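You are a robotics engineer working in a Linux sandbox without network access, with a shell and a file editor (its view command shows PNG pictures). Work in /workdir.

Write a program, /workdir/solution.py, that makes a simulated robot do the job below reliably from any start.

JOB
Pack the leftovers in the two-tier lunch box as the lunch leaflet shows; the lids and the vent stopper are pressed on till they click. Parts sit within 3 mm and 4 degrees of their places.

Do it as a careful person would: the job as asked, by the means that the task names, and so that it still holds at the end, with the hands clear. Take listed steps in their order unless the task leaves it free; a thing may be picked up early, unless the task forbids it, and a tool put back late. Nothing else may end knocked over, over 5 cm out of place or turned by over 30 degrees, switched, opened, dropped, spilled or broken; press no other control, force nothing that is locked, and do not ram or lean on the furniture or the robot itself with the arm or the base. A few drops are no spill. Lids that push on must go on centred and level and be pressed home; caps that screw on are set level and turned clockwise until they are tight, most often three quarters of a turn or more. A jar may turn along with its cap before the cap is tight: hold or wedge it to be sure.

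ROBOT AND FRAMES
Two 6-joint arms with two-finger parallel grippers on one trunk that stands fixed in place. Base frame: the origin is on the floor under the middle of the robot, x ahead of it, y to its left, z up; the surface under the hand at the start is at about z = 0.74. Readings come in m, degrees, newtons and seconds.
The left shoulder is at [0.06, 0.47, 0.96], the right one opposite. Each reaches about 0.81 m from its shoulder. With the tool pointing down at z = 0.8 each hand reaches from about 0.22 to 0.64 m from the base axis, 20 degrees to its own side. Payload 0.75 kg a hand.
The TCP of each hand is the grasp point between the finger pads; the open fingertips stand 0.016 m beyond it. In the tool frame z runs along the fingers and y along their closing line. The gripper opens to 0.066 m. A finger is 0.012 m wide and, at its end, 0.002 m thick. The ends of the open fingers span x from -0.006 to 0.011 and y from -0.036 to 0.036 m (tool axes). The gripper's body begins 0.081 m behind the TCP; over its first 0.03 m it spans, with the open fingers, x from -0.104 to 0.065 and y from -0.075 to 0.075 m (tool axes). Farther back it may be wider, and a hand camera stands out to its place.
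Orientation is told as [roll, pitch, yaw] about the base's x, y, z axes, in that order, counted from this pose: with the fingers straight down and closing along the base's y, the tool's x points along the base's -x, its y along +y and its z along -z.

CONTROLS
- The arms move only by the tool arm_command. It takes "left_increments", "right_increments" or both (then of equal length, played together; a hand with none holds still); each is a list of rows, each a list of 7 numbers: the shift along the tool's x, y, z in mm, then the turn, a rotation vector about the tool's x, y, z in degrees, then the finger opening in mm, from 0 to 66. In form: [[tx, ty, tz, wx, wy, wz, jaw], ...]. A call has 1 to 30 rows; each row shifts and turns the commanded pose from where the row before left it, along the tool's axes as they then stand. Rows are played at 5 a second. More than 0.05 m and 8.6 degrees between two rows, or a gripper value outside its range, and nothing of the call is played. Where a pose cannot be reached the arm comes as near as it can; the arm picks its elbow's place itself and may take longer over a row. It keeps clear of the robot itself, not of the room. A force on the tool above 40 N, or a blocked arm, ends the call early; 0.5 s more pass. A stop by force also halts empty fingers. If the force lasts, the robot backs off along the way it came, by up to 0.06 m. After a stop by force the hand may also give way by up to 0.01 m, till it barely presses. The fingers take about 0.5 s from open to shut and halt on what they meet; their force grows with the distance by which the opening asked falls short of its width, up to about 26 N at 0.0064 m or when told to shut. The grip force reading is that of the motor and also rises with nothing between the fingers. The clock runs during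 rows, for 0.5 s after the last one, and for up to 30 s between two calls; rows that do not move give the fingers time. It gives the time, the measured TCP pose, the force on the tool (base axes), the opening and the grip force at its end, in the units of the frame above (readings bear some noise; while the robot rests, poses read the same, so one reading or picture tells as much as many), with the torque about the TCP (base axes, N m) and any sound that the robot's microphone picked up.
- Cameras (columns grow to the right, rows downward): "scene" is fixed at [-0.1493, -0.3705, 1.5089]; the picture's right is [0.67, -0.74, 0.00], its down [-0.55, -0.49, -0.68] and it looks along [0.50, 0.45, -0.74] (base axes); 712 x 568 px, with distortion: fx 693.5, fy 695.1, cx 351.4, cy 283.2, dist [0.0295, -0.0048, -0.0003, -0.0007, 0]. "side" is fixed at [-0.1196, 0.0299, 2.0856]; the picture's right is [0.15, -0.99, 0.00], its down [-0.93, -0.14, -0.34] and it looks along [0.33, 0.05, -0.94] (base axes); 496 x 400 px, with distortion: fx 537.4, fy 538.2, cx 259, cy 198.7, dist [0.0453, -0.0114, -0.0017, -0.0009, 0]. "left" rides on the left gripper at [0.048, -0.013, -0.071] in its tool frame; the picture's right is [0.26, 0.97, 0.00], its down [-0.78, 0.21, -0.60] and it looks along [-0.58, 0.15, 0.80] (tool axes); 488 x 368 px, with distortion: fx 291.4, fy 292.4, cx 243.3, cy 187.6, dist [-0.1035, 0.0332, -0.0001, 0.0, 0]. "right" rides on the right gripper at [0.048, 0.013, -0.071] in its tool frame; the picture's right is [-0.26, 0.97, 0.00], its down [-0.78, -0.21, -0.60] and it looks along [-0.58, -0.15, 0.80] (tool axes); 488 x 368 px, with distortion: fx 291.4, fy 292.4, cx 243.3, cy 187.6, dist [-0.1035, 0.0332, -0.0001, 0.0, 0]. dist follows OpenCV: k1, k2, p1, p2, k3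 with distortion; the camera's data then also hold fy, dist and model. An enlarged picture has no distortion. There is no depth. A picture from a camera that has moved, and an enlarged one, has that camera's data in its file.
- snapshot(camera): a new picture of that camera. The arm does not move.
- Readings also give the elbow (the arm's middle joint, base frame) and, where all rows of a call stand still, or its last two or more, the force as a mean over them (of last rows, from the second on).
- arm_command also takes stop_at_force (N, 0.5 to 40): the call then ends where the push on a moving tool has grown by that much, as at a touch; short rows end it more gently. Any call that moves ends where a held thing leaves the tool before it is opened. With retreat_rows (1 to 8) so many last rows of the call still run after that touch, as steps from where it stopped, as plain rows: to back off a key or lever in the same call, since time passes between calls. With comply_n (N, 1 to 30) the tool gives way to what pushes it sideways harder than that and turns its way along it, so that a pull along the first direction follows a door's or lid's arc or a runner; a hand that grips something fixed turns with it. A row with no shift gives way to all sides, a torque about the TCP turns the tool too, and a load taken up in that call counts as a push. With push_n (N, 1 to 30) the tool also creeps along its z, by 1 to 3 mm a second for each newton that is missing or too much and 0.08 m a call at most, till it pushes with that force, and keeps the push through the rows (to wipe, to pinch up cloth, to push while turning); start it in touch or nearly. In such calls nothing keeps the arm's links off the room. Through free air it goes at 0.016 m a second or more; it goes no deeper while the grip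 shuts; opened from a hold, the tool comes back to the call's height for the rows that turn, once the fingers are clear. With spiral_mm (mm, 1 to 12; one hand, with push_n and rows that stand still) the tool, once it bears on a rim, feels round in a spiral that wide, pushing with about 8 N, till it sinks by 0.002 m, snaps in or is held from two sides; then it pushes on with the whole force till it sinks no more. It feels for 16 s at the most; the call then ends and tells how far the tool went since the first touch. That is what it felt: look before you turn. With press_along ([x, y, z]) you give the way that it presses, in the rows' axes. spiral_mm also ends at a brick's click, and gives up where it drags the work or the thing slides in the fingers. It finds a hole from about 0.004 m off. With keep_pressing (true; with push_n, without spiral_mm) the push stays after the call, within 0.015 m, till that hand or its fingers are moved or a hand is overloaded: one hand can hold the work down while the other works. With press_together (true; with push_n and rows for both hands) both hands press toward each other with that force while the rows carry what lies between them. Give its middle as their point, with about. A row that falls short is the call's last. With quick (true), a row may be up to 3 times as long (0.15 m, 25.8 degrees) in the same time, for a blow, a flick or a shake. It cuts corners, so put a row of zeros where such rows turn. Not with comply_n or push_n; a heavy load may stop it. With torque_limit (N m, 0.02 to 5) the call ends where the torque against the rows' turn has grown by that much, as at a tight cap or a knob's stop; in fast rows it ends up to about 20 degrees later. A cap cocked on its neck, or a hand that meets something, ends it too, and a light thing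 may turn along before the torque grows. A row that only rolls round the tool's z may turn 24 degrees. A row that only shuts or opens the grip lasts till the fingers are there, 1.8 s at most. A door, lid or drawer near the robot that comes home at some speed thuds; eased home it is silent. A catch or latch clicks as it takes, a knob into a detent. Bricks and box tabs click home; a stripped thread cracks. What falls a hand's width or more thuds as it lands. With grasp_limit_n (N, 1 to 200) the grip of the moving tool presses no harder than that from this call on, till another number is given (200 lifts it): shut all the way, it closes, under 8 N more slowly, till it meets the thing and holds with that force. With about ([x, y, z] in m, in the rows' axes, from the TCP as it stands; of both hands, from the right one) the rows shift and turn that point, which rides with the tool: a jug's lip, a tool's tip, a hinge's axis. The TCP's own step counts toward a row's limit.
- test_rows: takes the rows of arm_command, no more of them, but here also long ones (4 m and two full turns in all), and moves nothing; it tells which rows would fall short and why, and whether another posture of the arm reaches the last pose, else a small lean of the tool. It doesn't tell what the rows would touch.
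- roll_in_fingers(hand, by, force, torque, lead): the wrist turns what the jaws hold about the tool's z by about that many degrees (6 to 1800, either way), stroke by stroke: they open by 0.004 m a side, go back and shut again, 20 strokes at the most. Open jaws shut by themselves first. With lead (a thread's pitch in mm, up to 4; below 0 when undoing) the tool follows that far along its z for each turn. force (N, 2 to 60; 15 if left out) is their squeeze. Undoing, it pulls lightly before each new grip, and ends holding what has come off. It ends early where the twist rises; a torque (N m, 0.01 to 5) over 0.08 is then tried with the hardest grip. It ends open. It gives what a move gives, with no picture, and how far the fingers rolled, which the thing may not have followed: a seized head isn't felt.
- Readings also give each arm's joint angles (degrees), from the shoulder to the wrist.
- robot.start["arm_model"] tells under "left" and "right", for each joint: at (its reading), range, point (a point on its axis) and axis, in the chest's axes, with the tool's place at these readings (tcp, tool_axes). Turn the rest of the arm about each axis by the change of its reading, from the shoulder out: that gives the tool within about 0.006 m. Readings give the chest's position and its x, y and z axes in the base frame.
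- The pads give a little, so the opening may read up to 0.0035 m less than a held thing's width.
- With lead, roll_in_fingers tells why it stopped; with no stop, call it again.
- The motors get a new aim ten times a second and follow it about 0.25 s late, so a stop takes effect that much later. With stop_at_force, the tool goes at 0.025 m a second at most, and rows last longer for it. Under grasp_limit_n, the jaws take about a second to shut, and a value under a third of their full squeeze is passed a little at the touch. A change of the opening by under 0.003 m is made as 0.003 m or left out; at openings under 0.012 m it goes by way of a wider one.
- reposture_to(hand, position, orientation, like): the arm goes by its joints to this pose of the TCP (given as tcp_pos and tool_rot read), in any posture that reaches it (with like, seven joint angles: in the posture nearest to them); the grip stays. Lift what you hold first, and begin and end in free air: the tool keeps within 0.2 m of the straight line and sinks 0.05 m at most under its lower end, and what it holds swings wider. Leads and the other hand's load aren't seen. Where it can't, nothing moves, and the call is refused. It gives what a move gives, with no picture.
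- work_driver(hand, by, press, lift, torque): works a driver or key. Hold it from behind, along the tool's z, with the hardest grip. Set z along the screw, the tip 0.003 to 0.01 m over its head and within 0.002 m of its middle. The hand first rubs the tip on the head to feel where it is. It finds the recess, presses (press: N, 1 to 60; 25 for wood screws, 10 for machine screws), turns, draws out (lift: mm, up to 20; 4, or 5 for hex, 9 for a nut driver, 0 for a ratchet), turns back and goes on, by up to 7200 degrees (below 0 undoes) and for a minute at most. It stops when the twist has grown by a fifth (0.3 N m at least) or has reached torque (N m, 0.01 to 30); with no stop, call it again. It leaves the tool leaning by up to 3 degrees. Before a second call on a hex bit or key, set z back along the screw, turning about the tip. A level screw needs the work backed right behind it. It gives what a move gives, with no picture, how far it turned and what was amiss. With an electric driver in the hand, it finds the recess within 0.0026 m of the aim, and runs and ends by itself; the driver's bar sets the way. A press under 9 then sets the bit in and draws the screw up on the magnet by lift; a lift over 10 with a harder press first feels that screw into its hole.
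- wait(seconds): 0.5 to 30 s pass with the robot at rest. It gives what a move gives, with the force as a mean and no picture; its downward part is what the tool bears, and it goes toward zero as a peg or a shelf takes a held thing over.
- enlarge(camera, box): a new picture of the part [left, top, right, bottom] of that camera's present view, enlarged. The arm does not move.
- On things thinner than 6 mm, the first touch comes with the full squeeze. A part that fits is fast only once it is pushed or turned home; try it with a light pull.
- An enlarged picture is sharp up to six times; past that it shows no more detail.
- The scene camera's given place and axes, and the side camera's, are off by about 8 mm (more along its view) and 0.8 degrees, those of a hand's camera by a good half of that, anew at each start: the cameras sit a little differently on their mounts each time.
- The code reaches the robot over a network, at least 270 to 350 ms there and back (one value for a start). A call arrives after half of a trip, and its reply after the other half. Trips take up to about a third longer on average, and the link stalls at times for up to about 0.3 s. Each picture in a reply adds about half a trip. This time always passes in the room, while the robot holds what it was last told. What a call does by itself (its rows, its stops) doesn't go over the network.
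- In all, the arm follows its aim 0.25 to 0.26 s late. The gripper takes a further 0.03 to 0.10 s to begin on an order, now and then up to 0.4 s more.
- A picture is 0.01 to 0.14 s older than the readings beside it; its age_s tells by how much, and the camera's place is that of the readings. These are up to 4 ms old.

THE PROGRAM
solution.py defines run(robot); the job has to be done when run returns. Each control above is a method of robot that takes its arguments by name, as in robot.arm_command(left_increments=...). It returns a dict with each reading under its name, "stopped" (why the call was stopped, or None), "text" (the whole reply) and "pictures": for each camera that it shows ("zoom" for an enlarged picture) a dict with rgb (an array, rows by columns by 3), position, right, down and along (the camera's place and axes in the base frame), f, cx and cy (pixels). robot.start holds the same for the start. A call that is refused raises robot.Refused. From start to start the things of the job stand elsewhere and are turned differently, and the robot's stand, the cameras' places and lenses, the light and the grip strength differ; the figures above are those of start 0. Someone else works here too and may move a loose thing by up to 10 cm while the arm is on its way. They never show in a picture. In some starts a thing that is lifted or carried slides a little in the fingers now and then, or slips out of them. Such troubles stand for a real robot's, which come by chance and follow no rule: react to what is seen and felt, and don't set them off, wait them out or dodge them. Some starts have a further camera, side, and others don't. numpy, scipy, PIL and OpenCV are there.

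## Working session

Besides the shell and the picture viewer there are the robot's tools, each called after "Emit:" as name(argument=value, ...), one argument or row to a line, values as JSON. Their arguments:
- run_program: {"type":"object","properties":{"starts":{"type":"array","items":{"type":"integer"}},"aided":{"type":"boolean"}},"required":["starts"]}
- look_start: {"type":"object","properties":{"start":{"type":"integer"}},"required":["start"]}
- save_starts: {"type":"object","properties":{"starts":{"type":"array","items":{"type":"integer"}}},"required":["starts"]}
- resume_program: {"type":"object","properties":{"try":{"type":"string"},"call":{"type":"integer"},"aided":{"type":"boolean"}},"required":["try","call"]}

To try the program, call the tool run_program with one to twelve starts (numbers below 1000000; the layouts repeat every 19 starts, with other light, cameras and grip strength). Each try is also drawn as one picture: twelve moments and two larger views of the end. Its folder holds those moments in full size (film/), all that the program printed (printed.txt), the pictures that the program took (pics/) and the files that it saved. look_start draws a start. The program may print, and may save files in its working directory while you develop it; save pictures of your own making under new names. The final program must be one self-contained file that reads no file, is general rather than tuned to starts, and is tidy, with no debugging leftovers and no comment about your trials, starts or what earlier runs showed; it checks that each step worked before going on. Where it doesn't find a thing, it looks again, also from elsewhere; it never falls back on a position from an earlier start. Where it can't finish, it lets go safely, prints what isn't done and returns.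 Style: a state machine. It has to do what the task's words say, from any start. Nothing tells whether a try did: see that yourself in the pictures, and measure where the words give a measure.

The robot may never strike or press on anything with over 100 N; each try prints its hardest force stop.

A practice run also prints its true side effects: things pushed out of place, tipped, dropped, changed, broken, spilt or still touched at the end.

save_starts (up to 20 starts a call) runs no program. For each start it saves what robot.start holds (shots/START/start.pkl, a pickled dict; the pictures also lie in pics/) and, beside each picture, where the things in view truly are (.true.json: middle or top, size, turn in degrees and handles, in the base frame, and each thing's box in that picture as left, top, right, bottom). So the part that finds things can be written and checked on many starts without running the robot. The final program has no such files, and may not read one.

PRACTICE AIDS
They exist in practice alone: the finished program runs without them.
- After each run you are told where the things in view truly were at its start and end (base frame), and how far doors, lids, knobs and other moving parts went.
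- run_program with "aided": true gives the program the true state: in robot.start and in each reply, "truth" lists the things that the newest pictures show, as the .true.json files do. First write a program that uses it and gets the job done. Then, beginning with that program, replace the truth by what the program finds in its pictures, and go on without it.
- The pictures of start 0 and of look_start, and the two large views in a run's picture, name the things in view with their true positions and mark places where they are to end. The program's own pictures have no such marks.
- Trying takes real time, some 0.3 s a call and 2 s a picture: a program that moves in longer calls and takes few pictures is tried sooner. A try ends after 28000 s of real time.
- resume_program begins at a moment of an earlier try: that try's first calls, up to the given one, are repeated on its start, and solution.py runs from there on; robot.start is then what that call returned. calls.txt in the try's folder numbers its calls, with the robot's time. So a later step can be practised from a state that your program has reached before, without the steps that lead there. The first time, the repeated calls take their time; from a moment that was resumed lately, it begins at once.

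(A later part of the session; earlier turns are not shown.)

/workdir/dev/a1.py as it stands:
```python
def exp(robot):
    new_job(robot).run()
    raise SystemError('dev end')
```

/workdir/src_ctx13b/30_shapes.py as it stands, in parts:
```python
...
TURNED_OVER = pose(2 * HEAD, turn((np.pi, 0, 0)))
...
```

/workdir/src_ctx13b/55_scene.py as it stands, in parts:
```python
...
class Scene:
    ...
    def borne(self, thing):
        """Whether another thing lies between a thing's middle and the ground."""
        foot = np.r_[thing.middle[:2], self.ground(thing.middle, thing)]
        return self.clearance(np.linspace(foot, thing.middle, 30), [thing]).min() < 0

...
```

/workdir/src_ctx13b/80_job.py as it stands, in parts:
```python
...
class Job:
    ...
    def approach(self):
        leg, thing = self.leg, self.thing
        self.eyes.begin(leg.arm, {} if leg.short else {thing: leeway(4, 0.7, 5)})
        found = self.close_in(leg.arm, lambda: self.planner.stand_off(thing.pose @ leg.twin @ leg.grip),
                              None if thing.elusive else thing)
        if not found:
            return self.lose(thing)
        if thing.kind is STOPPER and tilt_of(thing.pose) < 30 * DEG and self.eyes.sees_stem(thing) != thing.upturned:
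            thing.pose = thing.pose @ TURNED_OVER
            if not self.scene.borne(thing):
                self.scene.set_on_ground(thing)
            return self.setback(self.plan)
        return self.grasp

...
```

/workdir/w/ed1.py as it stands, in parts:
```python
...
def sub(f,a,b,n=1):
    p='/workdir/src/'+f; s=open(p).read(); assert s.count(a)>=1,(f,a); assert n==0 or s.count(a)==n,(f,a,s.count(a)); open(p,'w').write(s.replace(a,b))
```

```bash
cd /workdir && cat src/60_planning.py
```

```text
# ---------------------------------------------------------------- planning

RELEASE = 3.5 * MM  # the fingers let go with this much play
HOVER_ROOM = 14 * MM
NEAR_BODY = 0.235
OVERSHOOT = MM * np.array([-10.0, 0.0, -18.0])  # how far toward the robot's body a command may lead the tool
RELAY_COST, BARE_TABLE_COST = 3.0, 6.0
SIGHT = np.array([0.0, -0.27, 1.0])  # a line of sight, in the camera's axes, that passes well clear of the fingers


def backed(tool, distance):
    """A tool pose, drawn back along the fingers."""
    return tool @ pose(-distance * UP)


def tool_pose(x, y, z, yaw, pitch):
    return pose((x, y, z), tool_rotation(yaw * DEG, pitch * DEG))


def parking(arm):
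    return tool_pose(0.30, 0.42 * arm.outward, 1.0, -35 * arm.outward, 5)


def release_opening(hold):
    return max(hold.width + RELEASE, 13 * MM)


class Leg:
    """One carry by one arm: the thing, taken as its twin, is set down at place.

    The last leg ends at the thing's goal, or by its offset beside or above it. A short one only shifts
    the thing there from close by.
    """

    def __init__(self, arm, twin, grip, opening, place, cost):
        self.arm, self.twin, self.grip, self.opening, self.place, self.cost = arm, twin, grip, opening, place, cost
        self.last, self.short, self.offset = True, False, np.zeros(3)

    @property
    def closing_line(self):
        """The level direction in which the fingers stand apart when they let go."""
        line = (self.place @ self.grip)[:3, 1] * (1, 1, 0)
        return line / norm(line)


class Planner:
    """Chooses arms, grips and ways."""

    def __init__(self, scene, arms):
        self.scene, self.arms = scene, arms
        # After a setback the costs are shaken by whim, so that another grip or view gets its turn.
        self.whim, self.dice = 0.0, np.random.default_rng(0)

    def room(self, tools, gap, ignore=(), load=None):
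        """Least distance from the hand, and the points of its load, to the things, for each tool pose."""
        points, radii = hand_points(gap)
        if load is not None:
            points, radii = np.vstack([points, load]), np.r_[radii, np.zeros(len(load))]
        rooms = []
        for batch in np.array_split(tools, len(tools) // 100 + 1):
            world = points @ batch[:, :3, :3].transpose(0, 2, 1) + batch[:, None, :3, 3]
            rooms.append((self.scene.clearance(world, ignore, HOVER_ROOM + 7 * MM) - radii).min(1))
        return np.concatenate(rooms)

    def make_way(self, arm):
        """Parks the other arm."""
        for other in self.arms:
            if other is not arm and norm((other.tool - parking(other))[:3, 3]) > 60 * MM:
                other.follow(self.way(other, parking(other)))

    def reaches(self, arm, target, opening, caution=1.0):
        """Whether an arm can come down to a pose, also by the robot's own word where its body is near."""
        near = apply(target, hand_points(opening)[0])[:, 0].min() < NEAR_BODY
        stations = raised(target, 80 * MM), backed(target, 24 * MM), shifted(target, near * caution * OVERSHOOT)
        try:
            path = arm.line(stations, 60 * MM)
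        except OutOfReach:
            return False
        if near:
            self.make_way(arm)
        return not near or arm.allows(path, opening)

    def awkwardness(self, arm, tools, gap, ignore):
        """A cost for each tool pose, which is infinite where the arm cannot work from it."""
        lean = np.arccos(np.clip(-tools[..., 2, 2], -1, 1))
        wrist = tools[..., :3, 3] - arm.WRIST * tools[..., :3, 2] - arm.shoulder
        reach = np.maximum(np.linalg.norm(wrist, axis=-1), np.linalg.norm(wrist + 60 * MM * UP, axis=-1))
        roll = wrap(np.arctan2(-tools[..., 0, 1], tools[..., 1, 1]) - np.arctan2(wrist[..., 1], wrist[..., 0]))
        cost = (lean / (20 * DEG)) ** 2 + (np.maximum(reach - 0.555, 0) / 0.025) ** 2 + (roll / (170 * DEG)) ** 4
        cost += self.whim * self.dice.random(cost.shape)
        cost[(lean > 55 * DEG) | (reach > arm.SPAN - 4 * MM) | (np.abs(roll) > 160 * DEG)] = np.inf
        possible = np.isfinite(cost)
        if possible.any():
            there = tools[possible]
            stations = there, backed(there, 50 * MM), pose(25 * MM * UP) @ there
            room = np.min([self.room(station, gap, ignore) for station in stations], 0)
            cost[possible] += np.where(room > 0.3 * MM, (np.maximum(5 * MM - room, 0) / (2.5 * MM)) ** 2, np.inf)
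        return cost

    def options(self, arm, kind, where, gap, ignore):
        """Tool poses and their costs for a thing at a pose, by grip and twin."""
        tools = where @ np.array(kind.twins)[None] @ np.array(kind.hold.grips)[:, None]
        return tools, self.awkwardness(arm, tools, gap, ignore) + np.array(kind.hold.tolls)[:, None]

    def picks(self, arm, kind, where, ignore):
        """Like options, with a wide or else a narrow opening, which is returned too."""
        wide, narrow = kind.hold.opening, release_opening(kind.hold) + 2 * MM
        tools, costs = self.options(arm, kind, where, wide, ignore)
        tight = self.options(arm, kind, where, narrow, ignore)[1] + 1.5
        costs[np.isinf(tight)] = np.inf  # the fingers would close on something else
        return tools, np.minimum(costs, tight), np.where(costs <= tight, wide, narrow)

    def places(self, arm, kind, where, ignore):
        opening = release_opening(kind.hold)
        tools, costs = self.options(arm, kind, where, opening, ignore)
        return tools, costs, np.full(costs.shape, opening)

    def best_leg(self, arm, kind, picks, places, caution, bound=np.inf):
        """The cheapest pair of a pick and a place with the same grip, or None if none costs less than bound."""
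        while True:
            totals = picks[1].min(1) + places[1].min(1)
            grip = totals.argmin()
            if not totals[grip] < bound:
                return None
            pick, place = (grip, picks[1][grip].argmin()), (grip, places[1][grip].argmin())
            if not self.reaches(arm, picks[0][pick], picks[2][pick], caution):
                picks[1][pick] = np.inf
            elif not self.reaches(arm, places[0][place], places[2][place], caution):
                places[1][place] = np.inf
            else:
                return Leg(arm, kind.twins[pick[1]], kind.hold.grips[grip], picks[2][pick],
                           places[0][place] @ inverse(kind.hold.grips[grip]), totals[grip])

    def spots(self, thing, arms, goal, count=2):
        """Free places, well apart, where a thing can be left for some arms; best on the tray or the mat."""
        scene, kind = self.scene, thing.kind
        known = np.vstack([other.points[:, :2] for other in scene.things if other.kind not in (DECK, LEAFLET)])
        border = cv2.convexHull(known.astype(np.float32))
        grid = product(*(np.arange(low, high, 15 * MM) for low, high in zip(known.min(0), known.max(0))))
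        ranked = []
        for x, y in grid:
            reach = max(norm(arm.shoulder[:2] - (x, y)) for arm in arms)
            if reach < 0.68 and cv2.pointPolygonTest(border, (x, y), True) > kind.size[0] / 2:
                basin = scene.under((x, y, 1.0), thing)
                if basin is None or basin.kind in FIXTURES:
                    cost = max(reach, 0.52) + 0.05 * norm(thing.middle[:2] - (x, y))
                    ranked.append((cost, x, y, scene.ground((x, y, 1.0), thing)))
        ranked.sort()
        outline = kind.footprint + 5 * MM * UP
        found = []
        for yaw in yaw_of(goal) + np.arange(0, kind.period or 0.1, np.pi / 4):
            wheres = np.array([flat_pose(x, y, z, yaw) for _, x, y, z in ranked]).reshape(-1, 4, 4)
            points = outline @ wheres[:, :3, :3].transpose(0, 2, 1) + wheres[:, None, :3, 3]
            wheres = wheres[scene.free(points, thing)]
            bare = wheres[:, 2, 3] < TABLE_Z + MM
            for group in (wheres[~bare], wheres[bare]):
                for _ in range(count):
                    found += list(group[:1])
                    group = group[np.linalg.norm((group - group[:1])[:, :2, 3], axis=1) > 40 * MM]
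        return found

    def trouble(self, thing, goal):
        """A rough cost for choosing between like things: a near and upright one comes first."""
        return norm(thing.middle - goal[:3, 3]) + 0.2 * tilt_of(thing.pose) + self.whim * self.dice.random()

    def plan(self, thing, goal, bold):
        """The next leg that takes a thing toward its goal, or None. Only a bold plan may touch other things."""
        for caution, wedge in ((1.0, 0), (0.3, 0), (0.3, 4), (0.3, 8), (0.3, 12))[:None if bold else 2]:
            with self.scene.yielding(wedge * MM):
                leg = self.lay_down(thing, caution) if thing.upturned else self.next_leg(thing, goal, caution)
            if leg:
                return leg
        return None

    def next_leg(self, thing, goal, caution):
        kind, ignore = thing.kind, [thing]
        picks = {arm: self.picks(arm, kind, thing.pose, ignore) for arm in self.arms}
        places = {arm: self.places(arm, kind, goal, ignore) for arm in self.arms}
        upright = tilt_of(thing.pose) < 30 * DEG
        legs = [self.best_leg(arm, kind, picks[arm], places[arm], caution) for arm in self.arms if upright]
        best = min(filter(None, legs), key=lambda leg: leg.cost, default=None)
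        for first, second in product(self.arms, repeat=2):
            pick, place = picks[first][1].min(), places[second][1].min()
            if pick + place + RELAY_COST >= (best.cost if best else np.inf):
                continue
            for spot in self.spots(thing, (first, second), goal):
                toll = RELAY_COST + BARE_TABLE_COST * (spot[2, 3] < TABLE_Z + MM)
                bound = (best.cost if best else np.inf) - toll
                if pick + place >= bound:
                    continue
                onward = self.best_leg(second, kind, self.picks(second, kind, spot, ignore), places[second],
                                       caution, bound - pick)
                leg = onward and self.best_leg(first, kind, picks[first], self.places(first, kind, spot, ignore),
                                               caution, bound - onward.cost)
                if leg:
                    best, leg.last = leg, False
                    leg.cost += onward.cost + toll
        return best

    def lay_down(self, thing, caution):
        """A leg that lays an upturned thing on its side, in such a way that it can be stood up afterwards."""
        kind, ignore, best = thing.kind, [thing], None
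        for arm in self.arms:
            picks = self.picks(arm, kind, thing.pose, ignore)
            for spot in self.spots(thing, [arm], thing.pose)[:2] if picks[1].min() < np.inf else ():
                standing = self.places(arm, kind, spot, ignore)
                for yaw in np.arange(8) * np.pi / 4:
                    lying, bound = spot @ flat_pose(0, 0, 0, yaw) @ kind.rests[1], best.cost if best else np.inf
                    onward = self.best_leg(arm, kind, self.picks(arm, kind, lying, ignore), standing,
                                           caution, bound - picks[1].min())
                    leg = onward and self.best_leg(arm, kind, picks, self.places(arm, kind, lying, ignore),
                                                   caution, bound - onward.cost)
                    if leg:
                        best, leg.last = leg, False
                        leg.cost += onward.cost
        return best

    def touch(self, thing):
        """The best arm to press a thing home, and the tool's pose in the thing's frame."""
        kind, choices = thing.kind, []
        grips = (np.array(kind.twins)[None] @ np.array(kind.press.grips)[:, None]).reshape(-1, 4, 4)
        for arm in self.arms:
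            costs = self.awkwardness(arm, thing.pose @ grips, kind.press.gap, self.scene.all_of(kind))
            choices += [(cost, arm, grip) for cost, grip in zip(costs, grips) if cost < np.inf]
        for _, arm, grip in sorted(choices, key=lambda choice: choice[0]):
            if self.reaches(arm, thing.pose @ grip, kind.press.gap):
                return arm, grip
        raise OutOfReach()

    def vantages(self, point, distance):
        """Up to three arms and tool poses for looking down on a point: from above first, then from other sides."""
        arm = min(self.arms, key=lambda arm: norm(arm.shoulder - point))
        tools = np.array([pose(rotation=tool_rotation(yaw * DEG, pitch * DEG))
                          for yaw in range(-180, 180, 15) for pitch in range(-30, 25, 6)])
        cameras = tools @ arm.mount
        sights = cameras[:, :3, :3] @ SIGHT / norm(SIGHT)
        tools[:, :3, 3] = point - distance * sights - cameras[:, :3, 3]
        costs, slants = self.awkwardness(arm, tools, WIDE_OPEN, ()), np.arccos(-sights[:, 2])
        yaws = np.array([yaw_of(tool) for tool in tools])
        for usual_slant in (15 * DEG, 45 * DEG, 45 * DEG):
            ranked = np.argsort(costs + (slants / usual_slant) ** 2)[:np.isfinite(costs).sum()]
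            best = next((index for index in ranked if self.reaches(arm, tools[index], WIDE_OPEN)), None)
            if best is None:
                return
            yield arm, tools[best]
            costs[(np.abs(wrap(yaws - yaws[best])) < 70 * DEG) | (sights @ sights[best] > np.cos(15 * DEG))] = np.inf

    def hover(self, tool, gap, load):
        """The lowest pose straight above a tool pose from which on the hand and its load stay well clear."""
        return self.first_clear([raised(tool, height) for height in np.arange(0, 160, 2) * MM], gap, load)

    def stand_off(self, tool):
        """Likewise along the fingers, for the empty hand at any opening."""
        return self.first_clear([backed(tool, back) for back in np.arange(24, 160, 4) * MM], WIDE_OPEN, TIP[None])

    def afar(self, tool, load):
        """A pose well back from a tool pose, for a first view of the place."""
        tools = np.array([backed(tool, 110 * MM), backed(tool, 70 * MM), raised(tool, 60 * MM)])
        return tools[np.minimum(self.room(tools, WIDE_OPEN, load=load), 9 * MM).argmax()]

    def first_clear(self, tools, gap, load):
        near = self.room(np.array(tools), gap, self.scene.all_of(DECK, LEAFLET), load) < HOVER_ROOM
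        return tools[min(len(tools) - 1, np.flatnonzero(near).max(initial=-1) + 1)]

    def way(self, arm, target):
        """Joint readings that take the hand and its load over all things to a pose."""
        load = arm.load_points
        points = np.vstack([hand_points(WIDE_OPEN)[0], *([load] if arm.load else [])])
        skyline = max(thing.points[:, 2].max() for thing in self.scene.things if thing.kind not in FIXTURES)
        ways, over = [], product((0.0, 0.1, -0.08), (22 * MM + 0.8 * arm.overhang, 60 * MM))
        for inward, lift in (*over, (0.0, -20 * MM), (0.0, -60 * MM)):  # a leaning hand may not get as high
            ends = [raised(end, max(0.0, skyline + lift - apply(end, points)[:, 2].min()))
                    for end in (arm.tool, target)]
            corners = [ends[0], *(shifted(end, (-inward, 0, 0)) for end in ends if inward), ends[1]]
            try:
                rise, whole = len(arm.line(corners[:1], 35 * MM)), arm.line([*corners, target], 35 * MM)
                across = whole[max(0, rise - 2):len(arm.line(corners, 35 * MM))]
            except OutOfReach:
                continue
            room = self.room(np.array([arm.true_tool(q) for q in across]), WIDE_OPEN, load=load).min()
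            if room > 8 * MM:
                return whole
            ways.append((room, whole))
        room, whole = max(ways, key=lambda way: way[0], default=(-1.0, None))
        if room < 0:
            raise OutOfReach()
        return whole
```

```bash
cd /workdir && cat src/20_arm.py; nproc
```

```text
# ---------------------------------------------------------------- arms

WIDE_OPEN = 66 * MM


class Interrupted(Exception):
    """A move of an arm ended early or fell short, so that its commanded pose is no longer known."""

    def __init__(self, arm):
        super().__init__()
        self.arm = arm


class OutOfReach(Exception):
    """The arm cannot follow a line."""


class Arm:
    """One arm: its kinematics, the errors of its readings and the play of its joints.

    Poses are true poses in the base frame, that is, corrected by the calibration.
    """

    JOINTS = [0, 1, 3, 4, 5, 6]
    LINK_MASSES = (0.8, 0.3, 0.4, 0.15, 0.6)
    LEVERS = np.array([0.5, 0.5, 0.35, 0.2, 0.2, 0.06])
    # A joint rests at its command less the sag, give or take the play. Both grow with its load (per N m).
    SAG = np.radians([[0.0, -1.39, -0.34, 0.0, 0.0, 0.0], [0.0, -0.175, -0.11, -0.5, -0.5, 0.0]])
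    PLAY = np.radians([[0.12, 1.12, 0.46, 0.16, 0.27, 0.16], [0.0, 0.095, 0.06, 0.0, 0.0, 0.0]])
    STIFFNESS = np.array([3.0, 3.1, 6.5, 1.2, 1.5, 1.0]) / DEG  # N m per radian by which a joint is led
    WRIST, SPAN = 0.2, 0.597  # from the wrist to the TCP, and from the shoulder to the wrist at most
    # Spread of the calibration: joint zeros, sag per N m, camera shift, camera turn.
    ERROR_SPREAD = np.r_[[2.5 * DEG] * 6, 0.15 * DEG, 0.2 * DEG, 1.0 * DEG, 1.0 * DEG,
                         3 * MM, 3 * MM, 8 * MM, [0.5 * DEG] * 3]
    LOCAL_SPREAD = np.r_[0.2, 0.2, 0.25, 0.35, 0.35, 0.35, np.zeros(10)] * DEG

    def __init__(self, robot, side):
        self.robot, self.side = robot, side
        start = robot.start
        model = start["arm_model"][side]
        chest = np.array(start["chest position"])
        self.zero = np.radians(model["at"])[self.JOINTS]
        self.limits = np.radians(model["range"])[self.JOINTS]
        self.limits[4, 0] = 5 * DEG  # the wrist is not to flip
        self.points = np.array(model["point"])[self.JOINTS] + chest
        axes = np.array(model["axis"])[self.JOINTS]
        self.axes = axes / np.linalg.norm(axes, axis=1)[:, None]
        self.home = pose(np.array(model["tcp"]) + chest, nearest_rotation(np.array(model["tool_axes"]).T))
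        self.shoulder = self.points[1]
        self.error, self.expected, self.spread = np.zeros(16), np.zeros(16), self.ERROR_SPREAD.copy()
        # What each joint has lately needed beyond its usual lead, moving down (row 0) and up (row 1).
        self.trim = np.zeros((2, 6))
        self.jaw, self.clicked = WIDE_OPEN, False
        self.balance = np.ones(3, np.float32)
        self.take(start)
        self.mount = inverse(self.read) @ camera_pose(start["pictures"][side])
        self.command = self.read
        self.outward = np.sign(self.shoulder[1])
        self.surveyed = self.error
        self.load, self.held = None, None  # the thing in the fingers, and its pose in the tool frame

    # -- kinematics

    def chain(self, q):
        """Tool pose, and a point and the direction of each joint's axis."""
        frame = np.eye(4)
        points, axes = np.empty((6, 3)), np.empty((6, 3))
        for i in range(6):
            points[i] = apply(frame, self.points[i])
            axes[i] = frame[:3, :3] @ self.axes[i]
            spin = turn(self.axes[i] * (q[i] - self.zero[i]))
            frame = frame @ pose(self.points[i] - spin @ self.points[i], spin)
        return frame @ self.home, points, axes

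    def jacobian(self, q):
        tool, points, axes = self.chain(q)
        return tool, np.vstack([np.cross(axes, tool[:3, 3] - points).T, axes.T])

    def solve(self, target, seed):
        """Joint angles near seed for a tool pose, or None where there are none."""
        q = np.array(seed, float)
        for _ in range(40):
            tool, jacobian = self.jacobian(q)
            miss = difference(tool, target)
            if np.abs(miss).max() < 1e-6:
                return q
            step = np.linalg.solve(jacobian.T @ jacobian + 1e-7 * np.eye(6), jacobian.T @ miss)
            q += step * min(1.0, 0.4 / np.abs(step).max())
        return None

    def gravity(self, q):
        """Torque of the arm's weight on the shoulder, elbow, forearm and wrist."""
        tool, points, axes = self.chain(q)
        centres = np.vstack([(points[1:5] + points[2:6]) / 2, apply(tool, (-0.01, 0, -0.11))])
        weights = -9.81 * np.outer(self.LINK_MASSES, UP)
        torque = [np.cross(centres[j - 1:] - points[j], weights[j - 1:]).sum(0) @ axes[j] for j in range(1, 5)]
        return np.array(torque) - (7.0, 3.3, 0.0, 0.0)

    @staticmethod
    def joint_error(error, gravity):
        return error[:6] + np.r_[0.0, error[6:10] * gravity, 0.0]

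    def true_tool(self, q):
        return self.chain(q + self.joint_error(self.error, self.gravity(q)))[0]

    def true_camera(self, q, gravity, error):
        return self.chain(q + self.joint_error(error, gravity))[0] @ self.mount @ small_pose(error[10:])

    def camera_levers(self, q, gravity):
        """How the camera shifts and turns with each part of the calibration."""
        camera, points, axes = self.chain(q + self.joint_error(self.error, gravity))
        camera = camera @ self.mount @ small_pose(self.error[10:])
        joints = np.vstack([np.cross(axes, camera[:3, 3] - points).T, axes.T])
        return np.hstack([joints, joints[:, 1:5] * gravity, np.kron(np.eye(2), camera[:3, :3])])

    def joints_for(self, target, seed):
        """Readings at which the tool truly has the pose target."""
        q = self.solve(target, seed)
        if q is None:
            raise OutOfReach()
        return q - self.joint_error(self.error, self.gravity(q))

    def take(self, reply):
        side = self.side
        self.read = pose(reply[side + "_tcp_pos"], tool_rotation(*np.radians(reply[side + "_tool_rot"])[::-1]))
        angles = np.radians(reply[side + "_joint angles"])[self.JOINTS]
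        solved = self.solve(self.read, angles)
        self.q = solved if solved is not None and np.abs(solved - angles).max() < 2 * DEG else angles
        self.gap = reply[side + "_finger_gap"]
        self.force = np.array(reply[side + "_ft_force"])
        self.clicked |= any(sound in str(reply.get("heard")) for sound in ("snap", "click"))

    @property
    def tool(self):
        return self.true_tool(self.q)

    @property
    def holding(self):
        width = self.load.kind.hold.width
        return max(0.3 * width, width - 8 * MM) < self.gap < width + 6 * MM

    @property
    def load_points(self):
        return apply(self.held, self.load.kind.bulk) if self.load else None

    @property
    def overhang(self):
        """The lever by which the load's weight tries to swing it round between the pads."""
        return abs((apply(self.held, self.load.kind.middle) - TIP)[0]) if self.load else 0.0

    # -- moving

    def rows_to(self, commands, jaw):
        """Rows that lead through commanded poses, and the pose in which they end."""
        rows, last = [], self.command
        for command in commands:
            step = inverse(last) @ command
            shift, spin = np.round(step[:3, 3] / MM, 1), np.round(rotvec_of(step[:3, :3]) / DEG, 2)
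            rows.append([*shift.tolist(), *spin.tolist(), round(float(np.clip(jaw / MM, 0, 66)), 1)])
            last = last @ pose(shift * MM, turn(spin * DEG))
        return {self.side + "_increments": rows}, last

    def play(self, commands, **options):
        """Plays a list of commanded poses, one row each."""
        for first in range(0, len(commands), 30):
            rows, self.command = self.rows_to(commands[first:first + 30], self.jaw)
            reply = self.robot.arm_command(**rows, **options)
            self.take(reply)
            if reply["stopped"] or "out of reach" in reply["text"]:
                raise Interrupted(self)

    def aim_for(self, q, sense=np.zeros(6)):
        """Commanded joints that take the arm to q, each joint coming up (1), down (-1) or resting (0)."""
        load = np.r_[0.0, self.gravity(q), 0.0]
        sag, play = self.SAG[0] + self.SAG[1] * load, self.PLAY[0] + self.PLAY[1] * load
        return q + sag + sense * play + np.select([sense < 0, sense > 0], self.trim, self.trim.mean(0))

    def follow(self, path, still=0.15 * MM, **options):
        """Moves through joint readings, leading each joint across its play, and slackens at the end."""
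        before, aims = self.q, []
        sense = np.zeros(6)
        for q in path:
            moving = np.abs(q - before) * self.LEVERS > still
            sense = np.where(moving, np.sign(q - before), sense)
            if not aims:  # all joints first take up their play, else the looser ones set out late
                aims.append(self.aim_for(before, 0.9 * sense))
            before = np.where(moving, q, before)
            aims.append(self.aim_for(q, sense))
        aims += [aims[-1], aims[-1], self.aim_for(path[-1])]
        commands, last = [], self.command
        for aim in aims:
            command = self.chain(aim)[0]
            gap = difference(last, command)
            parts = int(max(norm(gap[:3]) / 0.048, norm(gap[3:]) / (8.3 * DEG))) + 1
            commands += [blend(last, command, (i + 1) / parts) for i in range(parts)]
            last = command
        self.play(commands, **options)
        led = np.array([sense < 0, sense > 0])
        self.trim = np.clip(self.trim + 0.4 * led * (path[-1] - self.q), -0.35 * DEG, 0.35 * DEG)

    def within_limits(self, q):
        """Whether joint readings keep off the ends of their ranges, or come no nearer to them than they are now."""
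        low, high = (self.limits + np.multiply((3, -3), DEG)).T
        return bool(np.all((q > np.minimum(low, self.q - DEG)) & (q < np.maximum(high, self.q + DEG))))

    def within_reach(self, target):
        """A pose, drawn in toward the shoulder if it lies too far out."""
        wrist = apply(target, -self.WRIST * UP) - self.shoulder
        share = np.sqrt(max(self.SPAN ** 2 - wrist[2] ** 2, 0.01)) / norm(wrist[:2])
        return shifted(target, min(0.0, share - 1) * wrist * (1, 1, 0))

    def stretch(self, start, target, q, step):
        """Joint readings along a straight line."""
        gap = difference(start, target)
        count = int(max(norm(gap[:3]) / step, norm(gap[3:]) / (7.5 * DEG))) + 1
        path = []
        for share in np.arange(1, count + 1) / count:
            q = self.joints_for(self.within_reach(blend(start, target, share)), q)
            if not self.within_limits(q):
                raise OutOfReach()
            path.append(q)
        return path

    def line(self, targets, step):
        """Joint readings through targets; turns the long way round where the wrist needs it."""
        path, here = [self.q], self.tool
        for target in targets:
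            try:
                path += self.stretch(here, target, path[-1], step)
            except OutOfReach:
                middle = blend(here, target, 0.5)
                middle[:3, :3] = turn(UP * np.pi) @ middle[:3, :3]
                path += self.stretch(here, middle, path[-1], step)
                path += self.stretch(middle, target, path[-1], step)
            here = target
        if norm((path[-1] - path[-2]) * self.LEVERS) > 8 * MM:
            path.insert(-1, 0.25 * path[-2] + 0.75 * path[-1])
        return path[1:]

    def allows(self, path, opening):
        """Whether the robot says that the arm gets to the end of a path."""
        path = path[::-(len(path) // 8 + 1)][::-1]
        rows, _ = self.rows_to([self.chain(self.aim_for(q))[0] for q in path], opening)
        return f"{len(path)} (row" not in self.robot.test_rows(**rows)["text"]

    def move(self, *targets, step=30 * MM, **options):
        self.trim *= 0.6
        self.follow(self.line(targets, step), **options)

    def settle(self, target, tolerance, tries=5, height_weight=0.7):
        """Corrects what friction has left of the error; returns the rest of it."""
        goal = self.joints_for(target, self.q)
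        for attempt in range(tries + 1):
            miss = difference(self.tool, target)
            size = max(norm(miss[:2]), height_weight * abs(miss[2]), 0.06 * norm(miss[3:]))
            if size < tolerance * (1 + 0.15 * attempt) or attempt == tries:
                return size
            self.follow([goal], still=0.6 * tolerance)

    def push(self, q, forces):
        """Presses straight down from the posture q with one force after the other, by leading each joint."""
        lead = -self.jacobian(q)[1][2] / self.STIFFNESS
        self.play([self.chain(self.aim_for(q) + lead * force)[0] for force in forces])

    def reposture(self, target):
        """Moves by the joints; this also makes the commanded pose known again."""
        q = self.joints_for(target, self.q)
        command = self.chain(self.aim_for(q))[0]
        position, angles = np.round(command[:3, 3], 4), np.round(angles_of(command[:3, :3]), 1)
        self.take(self.robot.reposture_to(hand=self.side, position=position.tolist(), orientation=angles.tolist(),
                                          like=np.insert(q / DEG, 2, 0.0).tolist()))
        self.command = pose(position, tool_rotation(*np.radians(angles)[::-1]))

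    def regain(self, rise):
        """Goes straight up after a move that was cut short, and takes up the commanded pose again."""
        self.command = self.read
        with suppress(Interrupted):
            self.play([raised(self.read, rise * share) for share in np.arange(1, 7) / 6])
        self.reposture(self.tool)

    def fingers(self, opening, rows=2, **options):
        self.jaw = opening
        self.play([self.command] * rows, **options)


def camera_pose(picture):
    axes = np.column_stack([picture["right"], picture["down"], picture["along"]])
    return pose(picture["position"], nearest_rotation(axes))
2
```

```bash
cd /workdir/w && cat > ed2.py <<'EOF'
from ed1 import sub
sub('80_job.py',"""            thing.pose = thing.pose @ TURNED_OVER
            if not self.scene.borne(thing):""","""            thing.pose, self.relays = thing.pose @ TURNED_OVER, 0
            if not self.scene.borne(thing):""")
EOF
python3 ed2.py && cd .. && ./build.sh dev/j.py dev/a1.py
```

```text
(no output)
```

Emit:
run_program(
  starts=[1010,1012,1016,1031,1035,1029],
  aided=true,
)

```text
start 1010: the program crashed; ended at 2368 s after 1172 calls; force stops 0; side effects: none; picture: runs/035_start1010/film.png
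truly, at the start (base frame, m): lower lunch box tier middle [0.403, 0.14, 0.767], turned -91.0 degrees; upper lunch box tier middle [0.476, 0.37, 0.771], turned -90.0 degrees; divider middle [0.32, 0.513, 0.762], turned -90.0 degrees; leftover chicken piece middle [0.283, -0.055, 0.755], turned -95.0 degrees; leftover spinach clump middle [0.356, -0.038, 0.752], turned -90.0 degrees; rice ball middle [0.356, -0.172, 0.76], turned -90.0 degrees; sauce pot middle [0.425, -0.022, 0.757], turned 29.0 degrees; fluted cup middle [0.6, -0.112, 0.751], turned 106.0 degrees; small plum middle [0.513, -0.184, 0.759], turned -90.0 degrees; divider middle [0.462, 0.529, 0.762], turned -100.0 degrees; leftover chicken piece middle [0.283, -0.16, 0.755], turned -85.0 degrees; leftover spinach clump middle [0.376, -0.089, 0.752], turned -164.0 degrees; rice ball middle [0.356, -0.242, 0.76], turned -10.0 degrees; sauce pot middle [0.434, -0.106, 0.757], turned -90.0 degrees; fluted cup middle [0.689, -0.168, 0.751], turned 35.0 degrees; small plum middle [0.522, -0.268, 0.759], turned 86.0 degrees
truly, at the end (base frame, m): lower lunch box tier middle [0.402, 0.141, 0.767], turned -91.0 degrees; upper lunch box tier middle [0.402, 0.141, 0.815], turned -91.0 degrees; divider middle [0.402, 0.141, 0.762], turned -91.0 degrees; leftover chicken piece middle [0.433, 0.192, 0.755], turned -90.0 degrees; leftover spinach clump middle [0.433, 0.192, 0.774], turned -33.0 degrees; rice ball middle [0.432, 0.089, 0.76], turned 31.0 degrees; sauce pot middle [0.432, 0.192, 0.811], turned 131.0 degrees; fluted cup middle [0.431, 0.091, 0.809], turned -58.0 degrees; small plum middle [0.432, 0.091, 0.817], turned -73.0 degrees; divider middle [0.401, 0.141, 0.816], turned -91.0 degrees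; leftover chicken piece middle [0.371, 0.192, 0.755], turned -92.0 degrees; leftover spinach clump middle [0.371, 0.192, 0.774], turned 107.0 degrees; rice ball middle [0.37, 0.091, 0.76], turned 119.0 degrees; sauce pot middle [0.37, 0.193, 0.811], turned -63.0 degrees; fluted cup middle [0.37, 0.091, 0.809], turned -115.0 degrees; small plum middle [0.369, 0.092, 0.817], turned 105.0 degrees
The lunch box is packed.
Traceback (most recent call last):
  File "solution.py", line 2150, in run
    try: exp(robot)
         ~~~^^^^^^^
  File "solution.py", line 2245, in exp
    raise SystemError('dev end')
SystemError: dev end

start 1012: the program crashed; ended at 2843 s after 1556 calls; force stops 0; side effects: none; picture: runs/035_start1012/film.png
truly, at the start (base frame, m): lower lunch box tier middle [0.397, 0.121, 0.767], turned -88.0 degrees; upper lunch box tier middle [0.426, 0.37, 0.771], turned -90.0 degrees; divider middle [0.27, 0.513, 0.762], turned -90.0 degrees; leftover chicken piece middle [0.233, -0.055, 0.755], turned -95.0 degrees; leftover spinach clump middle [0.306, -0.038, 0.752], turned -90.0 degrees; rice ball middle [0.306, -0.172, 0.76], turned -90.0 degrees; sauce pot middle [0.384, -0.038, 0.757], turned -90.0 degrees; fluted cup middle [0.551, -0.162, 0.751], turned 101.0 degrees; small plum middle [0.463, -0.184, 0.759], turned -90.0 degrees; divider middle [0.426, 0.513, 0.762], turned -90.0 degrees; leftover chicken piece middle [0.233, -0.16, 0.755], turned -85.0 degrees; leftover spinach clump middle [0.324, -0.091, 0.752], turned -70.0 degrees; rice ball middle [0.289, -0.249, 0.76], turned 131.0 degrees; sauce pot middle [0.451, -0.026, 0.757], turned 40.0 degrees; fluted cup middle [0.463, -0.114, 0.755], turned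 -90.0 degrees; small plum middle [0.463, -0.246, 0.759], turned -90.0 degrees
truly, at the end (base frame, m): lower lunch box tier middle [0.394, 0.121, 0.767], turned -88.0 degrees; upper lunch box tier middle [0.393, 0.122, 0.815], turned -88.0 degrees; divider middle [0.393, 0.122, 0.816], turned -88.0 degrees; leftover chicken piece middle [0.423, 0.173, 0.755], turned -88.0 degrees; leftover spinach clump middle [0.423, 0.172, 0.774], turned -60.0 degrees; rice ball middle [0.426, 0.071, 0.76], turned -51.0 degrees; sauce pot middle [0.36, 0.172, 0.811], turned -125.0 degrees; fluted cup middle [0.364, 0.072, 0.809], turned -135.0 degrees; divider middle [0.393, 0.122, 0.762], turned -88.0 degrees; leftover chicken piece middle [0.362, 0.171, 0.755], turned -87.0 degrees; leftover spinach clump middle [0.362, 0.171, 0.774], turned -172.0 degrees; rice ball middle [0.365, 0.069, 0.76], turned 136.0 degrees; sauce pot middle [0.423, 0.175, 0.811], turned 80.0 degrees; fluted cup middle [0.426, 0.071, 0.809], turned -55.0 degrees; lunch box lid middle [0.393, 0.122, 0.854], turned -88.0 degrees; vent stopper middle [0.393, 0.122, 0.875], turned 40.0 degrees
The lunch box is packed.
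Traceback (most recent call last):
  File "solution.py", line 2150, in run
    try: exp(robot)
         ~~~^^^^^^^
  File "solution.py", line 2245, in exp
    raise SystemError('dev end')
SystemError: dev end

start 1016: the program crashed; ended at 2865 s after 1629 calls; force stops 0; side effects: none; picture: runs/035_start1016/film.png
truly, at the start (base frame, m): lower lunch box tier middle [0.385, 0.106, 0.767], turned -178.0 degrees; upper lunch box tier middle [0.426, 0.32, 0.771], turned -90.0 degrees; divider middle [0.27, 0.463, 0.762], turned -90.0 degrees; leftover chicken piece middle [0.227, -0.098, 0.755], turned -99.0 degrees; leftover spinach clump middle [0.301, -0.086, 0.752], turned -94.0 degrees; rice ball middle [0.291, -0.22, 0.76], turned -94.0 degrees; sauce pot middle [0.372, -0.073, 0.757], turned 157.0 degrees; fluted cup middle [0.451, -0.186, 0.755], turned -112.0 degrees; small plum middle [0.446, -0.244, 0.759], turned -94.0 degrees; divider middle [0.426, 0.463, 0.762], turned -90.0 degrees; leftover chicken piece middle [0.219, -0.202, 0.755], turned -89.0 degrees; leftover spinach clump middle [0.319, -0.149, 0.752], turned -162.0 degrees; rice ball middle [0.285, -0.29, 0.76], turned -14.0 degrees; sauce pot middle [0.373, -0.16, 0.757], turned -94.0 degrees; fluted cup middle [0.562, -0.223, 0.751], turned 48.0 degrees; small plum middle [0.441, -0.306, 0.759], turned -94.0 degrees
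truly, at the end (base frame, m): lower lunch box tier middle [0.384, 0.106, 0.767], turned -179.0 degrees; upper lunch box tier middle [0.384, 0.106, 0.815], turned 1.0 degrees; divider middle [0.384, 0.106, 0.816], turned -180.0 degrees; leftover chicken piece middle [0.333, 0.075, 0.755], turned 2.0 degrees; leftover spinach clump middle [0.335, 0.075, 0.774], turned -16.0 degrees; rice ball middle [0.435, 0.076, 0.76], turned -29.0 degrees; sauce pot middle [0.332, 0.074, 0.811], turned -75.0 degrees; fluted cup middle [0.435, 0.074, 0.809], turned -82.0 degrees; divider middle [0.384, 0.106, 0.762], turned -179.0 degrees; leftover chicken piece middle [0.331, 0.136, 0.755], turned 1.0 degrees; leftover spinach clump middle [0.333, 0.136, 0.774], turned -15.0 degrees; rice ball middle [0.434, 0.137, 0.76], turned 39.0 degrees; sauce pot middle [0.332, 0.136, 0.811], turned -73.0 degrees; fluted cup middle [0.434, 0.137, 0.809], turned 169.0 degrees; lunch box lid middle [0.384, 0.106, 0.854], turned 1.0 degrees; vent stopper middle [0.384, 0.106, 0.875], turned -11.0 degrees
The lunch box is packed.
Traceback (most recent call last):
  File "solution.py", line 2150, in run
    try: exp(robot)
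         ~~~^^^^^^^
  File "solution.py", line 2245, in exp
    raise SystemError('dev end')
SystemError: dev end

start 1031: the program crashed; ended at 2758 s after 1496 calls; force stops 0; side effects: none; picture: runs/035_start1031/film.png
truly, at the start (base frame, m): lower lunch box tier middle [0.397, 0.121, 0.767], turned -88.0 degrees; upper lunch box tier middle [0.426, 0.37, 0.771], turned -90.0 degrees; divider middle [0.27, 0.513, 0.762], turned -90.0 degrees; leftover chicken piece middle [0.233, -0.055, 0.755], turned -95.0 degrees; leftover spinach clump middle [0.306, -0.038, 0.752], turned -90.0 degrees; rice ball middle [0.306, -0.172, 0.76], turned -90.0 degrees; sauce pot middle [0.384, -0.038, 0.757], turned -90.0 degrees; fluted cup middle [0.551, -0.162, 0.751], turned 101.0 degrees; small plum middle [0.463, -0.184, 0.759], turned -90.0 degrees; divider middle [0.426, 0.513, 0.762], turned -90.0 degrees; leftover chicken piece middle [0.233, -0.16, 0.755], turned -85.0 degrees; leftover spinach clump middle [0.324, -0.091, 0.752], turned -70.0 degrees; rice ball middle [0.289, -0.249, 0.76], turned 131.0 degrees; sauce pot middle [0.451, -0.026, 0.757], turned 40.0 degrees; fluted cup middle [0.463, -0.114, 0.755], turned -90.0 degrees; small plum middle [0.463, -0.246, 0.759], turned -90.0 degrees
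truly, at the end (base frame, m): lower lunch box tier middle [0.394, 0.12, 0.767], turned -88.0 degrees; upper lunch box tier middle [0.394, 0.12, 0.815], turned -88.0 degrees; divider middle [0.393, 0.12, 0.816], turned -88.0 degrees; leftover chicken piece middle [0.423, 0.173, 0.755], turned -88.0 degrees; leftover spinach clump middle [0.424, 0.172, 0.774], turned -70.0 degrees; rice ball middle [0.426, 0.071, 0.76], turned -120.0 degrees; sauce pot middle [0.36, 0.17, 0.811], turned -94.0 degrees; fluted cup middle [0.364, 0.067, 0.809], turned 11.0 degrees; small plum middle [0.427, 0.069, 0.817], turned 32.0 degrees; divider middle [0.394, 0.121, 0.762], turned -88.0 degrees; leftover chicken piece middle [0.361, 0.169, 0.755], turned -89.0 degrees; leftover spinach clump middle [0.361, 0.169, 0.774], turned 154.0 degrees; rice ball middle [0.364, 0.069, 0.76], turned 158.0 degrees; sauce pot middle [0.422, 0.172, 0.811], turned 110.0 degrees; fluted cup middle [0.427, 0.07, 0.809], turned 41.0 degrees; small plum middle [0.364, 0.068, 0.817], turned -50.0 degrees
The lunch box is packed.
Traceback (most recent call last):
  File "solution.py", line 2150, in run
    try: exp(robot)
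         ~~~^^^^^^^
  File "solution.py", line 2245, in exp
    raise SystemError('dev end')
SystemError: dev end

start 1035: the program crashed; ended at 2779 s after 1578 calls; force stops 0; side effects: none; picture: runs/035_start1035/film.png
truly, at the start (base frame, m): lower lunch box tier middle [0.385, 0.106, 0.767], turned -178.0 degrees; upper lunch box tier middle [0.426, 0.32, 0.771], turned -90.0 degrees; divider middle [0.27, 0.463, 0.762], turned -90.0 degrees; leftover chicken piece middle [0.227, -0.098, 0.755], turned -99.0 degrees; leftover spinach clump middle [0.301, -0.086, 0.752], turned -94.0 degrees; rice ball middle [0.291, -0.22, 0.76], turned -94.0 degrees; sauce pot middle [0.372, -0.073, 0.757], turned 157.0 degrees; fluted cup middle [0.451, -0.186, 0.755], turned -112.0 degrees; small plum middle [0.446, -0.244, 0.759], turned -94.0 degrees; divider middle [0.426, 0.463, 0.762], turned -90.0 degrees; leftover chicken piece middle [0.219, -0.202, 0.755], turned -89.0 degrees; leftover spinach clump middle [0.319, -0.149, 0.752], turned -162.0 degrees; rice ball middle [0.285, -0.29, 0.76], turned -14.0 degrees; sauce pot middle [0.373, -0.16, 0.757], turned -94.0 degrees; fluted cup middle [0.562, -0.223, 0.751], turned 48.0 degrees; small plum middle [0.442, -0.305, 0.759], turned -94.0 degrees
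truly, at the end (base frame, m): lower lunch box tier middle [0.384, 0.108, 0.767], turned -178.0 degrees; upper lunch box tier middle [0.384, 0.109, 0.815], turned 2.0 degrees; divider middle [0.385, 0.109, 0.816], turned -178.0 degrees; leftover chicken piece middle [0.334, 0.075, 0.755], turned 3.0 degrees; leftover spinach clump middle [0.335, 0.075, 0.774], turned 26.0 degrees; rice ball middle [0.437, 0.08, 0.76], turned -32.0 degrees; sauce pot middle [0.333, 0.075, 0.811], turned 75.0 degrees; fluted cup middle [0.436, 0.078, 0.809], turned -88.0 degrees; small plum middle [0.436, 0.079, 0.817], turned -38.0 degrees; divider middle [0.385, 0.109, 0.762], turned -178.0 degrees; leftover chicken piece middle [0.332, 0.138, 0.755], turned 3.0 degrees; leftover spinach clump middle [0.332, 0.138, 0.774], turned -8.0 degrees; rice ball middle [0.434, 0.141, 0.76], turned 46.0 degrees; sauce pot middle [0.332, 0.137, 0.811], turned 142.0 degrees; fluted cup middle [0.434, 0.141, 0.809], turned -8.0 degrees; small plum middle [0.435, 0.141, 0.817], turned -27.0 degrees
The lunch box is packed.
Traceback (most recent call last):
  File "solution.py", line 2150, in run
    try: exp(robot)
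         ~~~^^^^^^^
  File "solution.py", line 2245, in exp
    raise SystemError('dev end')
SystemError: dev end

start 1029: the program crashed; ended at 2537 s after 1274 calls; force stops 0; side effects: none; picture: runs/035_start1029/film.png
truly, at the start (base frame, m): lower lunch box tier middle [0.403, 0.14, 0.767], turned -91.0 degrees; upper lunch box tier middle [0.476, 0.37, 0.771], turned -90.0 degrees; divider middle [0.32, 0.513, 0.762], turned -90.0 degrees; leftover chicken piece middle [0.283, -0.055, 0.755], turned -95.0 degrees; leftover spinach clump middle [0.356, -0.038, 0.752], turned -90.0 degrees; rice ball middle [0.356, -0.172, 0.76], turned -90.0 degrees; sauce pot middle [0.425, -0.022, 0.757], turned 29.0 degrees; fluted cup middle [0.6, -0.112, 0.751], turned 106.0 degrees; small plum middle [0.513, -0.184, 0.759], turned -90.0 degrees; divider middle [0.462, 0.529, 0.762], turned -100.0 degrees; leftover chicken piece middle [0.283, -0.16, 0.755], turned -85.0 degrees; leftover spinach clump middle [0.376, -0.089, 0.752], turned -164.0 degrees; rice ball middle [0.356, -0.242, 0.76], turned -10.0 degrees; sauce pot middle [0.434, -0.106, 0.757], turned -90.0 degrees; fluted cup middle [0.689, -0.168, 0.751], turned 35.0 degrees; small plum middle [0.522, -0.268, 0.759], turned 86.0 degrees
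truly, at the end (base frame, m): lower lunch box tier middle [0.402, 0.141, 0.767], turned -90.0 degrees; upper lunch box tier middle [0.401, 0.141, 0.815], turned -90.0 degrees; divider middle [0.401, 0.141, 0.762], turned -90.0 degrees; leftover chicken piece middle [0.435, 0.191, 0.755], turned -89.0 degrees; leftover spinach clump middle [0.434, 0.19, 0.774], turned -29.0 degrees; rice ball middle [0.432, 0.089, 0.76], turned 31.0 degrees; sauce pot middle [0.432, 0.193, 0.811], turned -148.0 degrees; fluted cup middle [0.432, 0.091, 0.809], turned -62.0 degrees; small plum middle [0.432, 0.09, 0.817], turned -57.0 degrees; divider middle [0.401, 0.142, 0.816], turned -90.0 degrees; leftover chicken piece middle [0.371, 0.192, 0.755], turned -89.0 degrees; leftover spinach clump middle [0.371, 0.191, 0.774], turned 147.0 degrees; rice ball middle [0.37, 0.091, 0.76], turned 123.0 degrees; sauce pot middle [0.37, 0.192, 0.811], turned -15.0 degrees; fluted cup middle [0.371, 0.09, 0.809], turned -132.0 degrees; small plum middle [0.371, 0.09, 0.817], turned 132.0 degrees
The lunch box is packed.
Traceback (most recent call last):
  File "solution.py", line 2150, in run
    try: exp(robot)
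         ~~~^^^^^^^
  File "solution.py", line 2245, in exp
    raise SystemError('dev end')
SystemError: dev end
```

```bash
cd /workdir && python3 w/fin.py runs/035_* 2>&1 | cut -c1-260
```

```text
035_start1010 div:0.0 chi:1.0 chi:1.0 spi:1.0 spi:1.0 ric:0.5 ric:0.5 upp:0.0 div2:1.0 sau:2.0 sau:2.0 flu:1.9 flu:0.5 plu:1.5 plu:1.8
035_start1012 div:1.4 chi:0.2 chi:0.8 spi:1.1 spi:0.8 ric:0.8 ric:0.2 upp:1.4 div2:0.0 sau:1.2 sau:0.3 flu:1.1 flu:2.1 plu:1.1 plu:1.1
035_start1016 div:0.0 chi:1.0 chi:1.5 spi:1.7 spi:0.5 ric:0.5 ric:1.0 upp:0.0 div2:0.0 sau:1.6 sau:0.5 flu:2.0 flu:1.0 plu:2.4 plu:1.9
035_start1029 div:1.0 chi:2.2 chi:0.0 spi:2.2 spi:1.0 ric:1.4 ric:1.4 upp:1.0 div2:1.0 sau:1.0 sau:0.0 flu:1.0 flu:1.0 plu:0.0 plu:1.0
035_start1031 div:1.0 chi:1.0 chi:0.9 spi:0.8 spi:0.9 ric:1.2 ric:1.3 upp:0.0 div2:1.0 sau:1.2 sau:1.2 flu:0.3 flu:1.2 plu:1.1 plu:0.8
035_start1035 div:1.4 chi:0.3 chi:0.8 spi:0.9 spi:0.8 ric:1.5 ric:0.3 upp:1.0 div2:1.0 sau:1.7 sau:1.2 flu:1.8 flu:0.8 plu:0.8 plu:1.3
```

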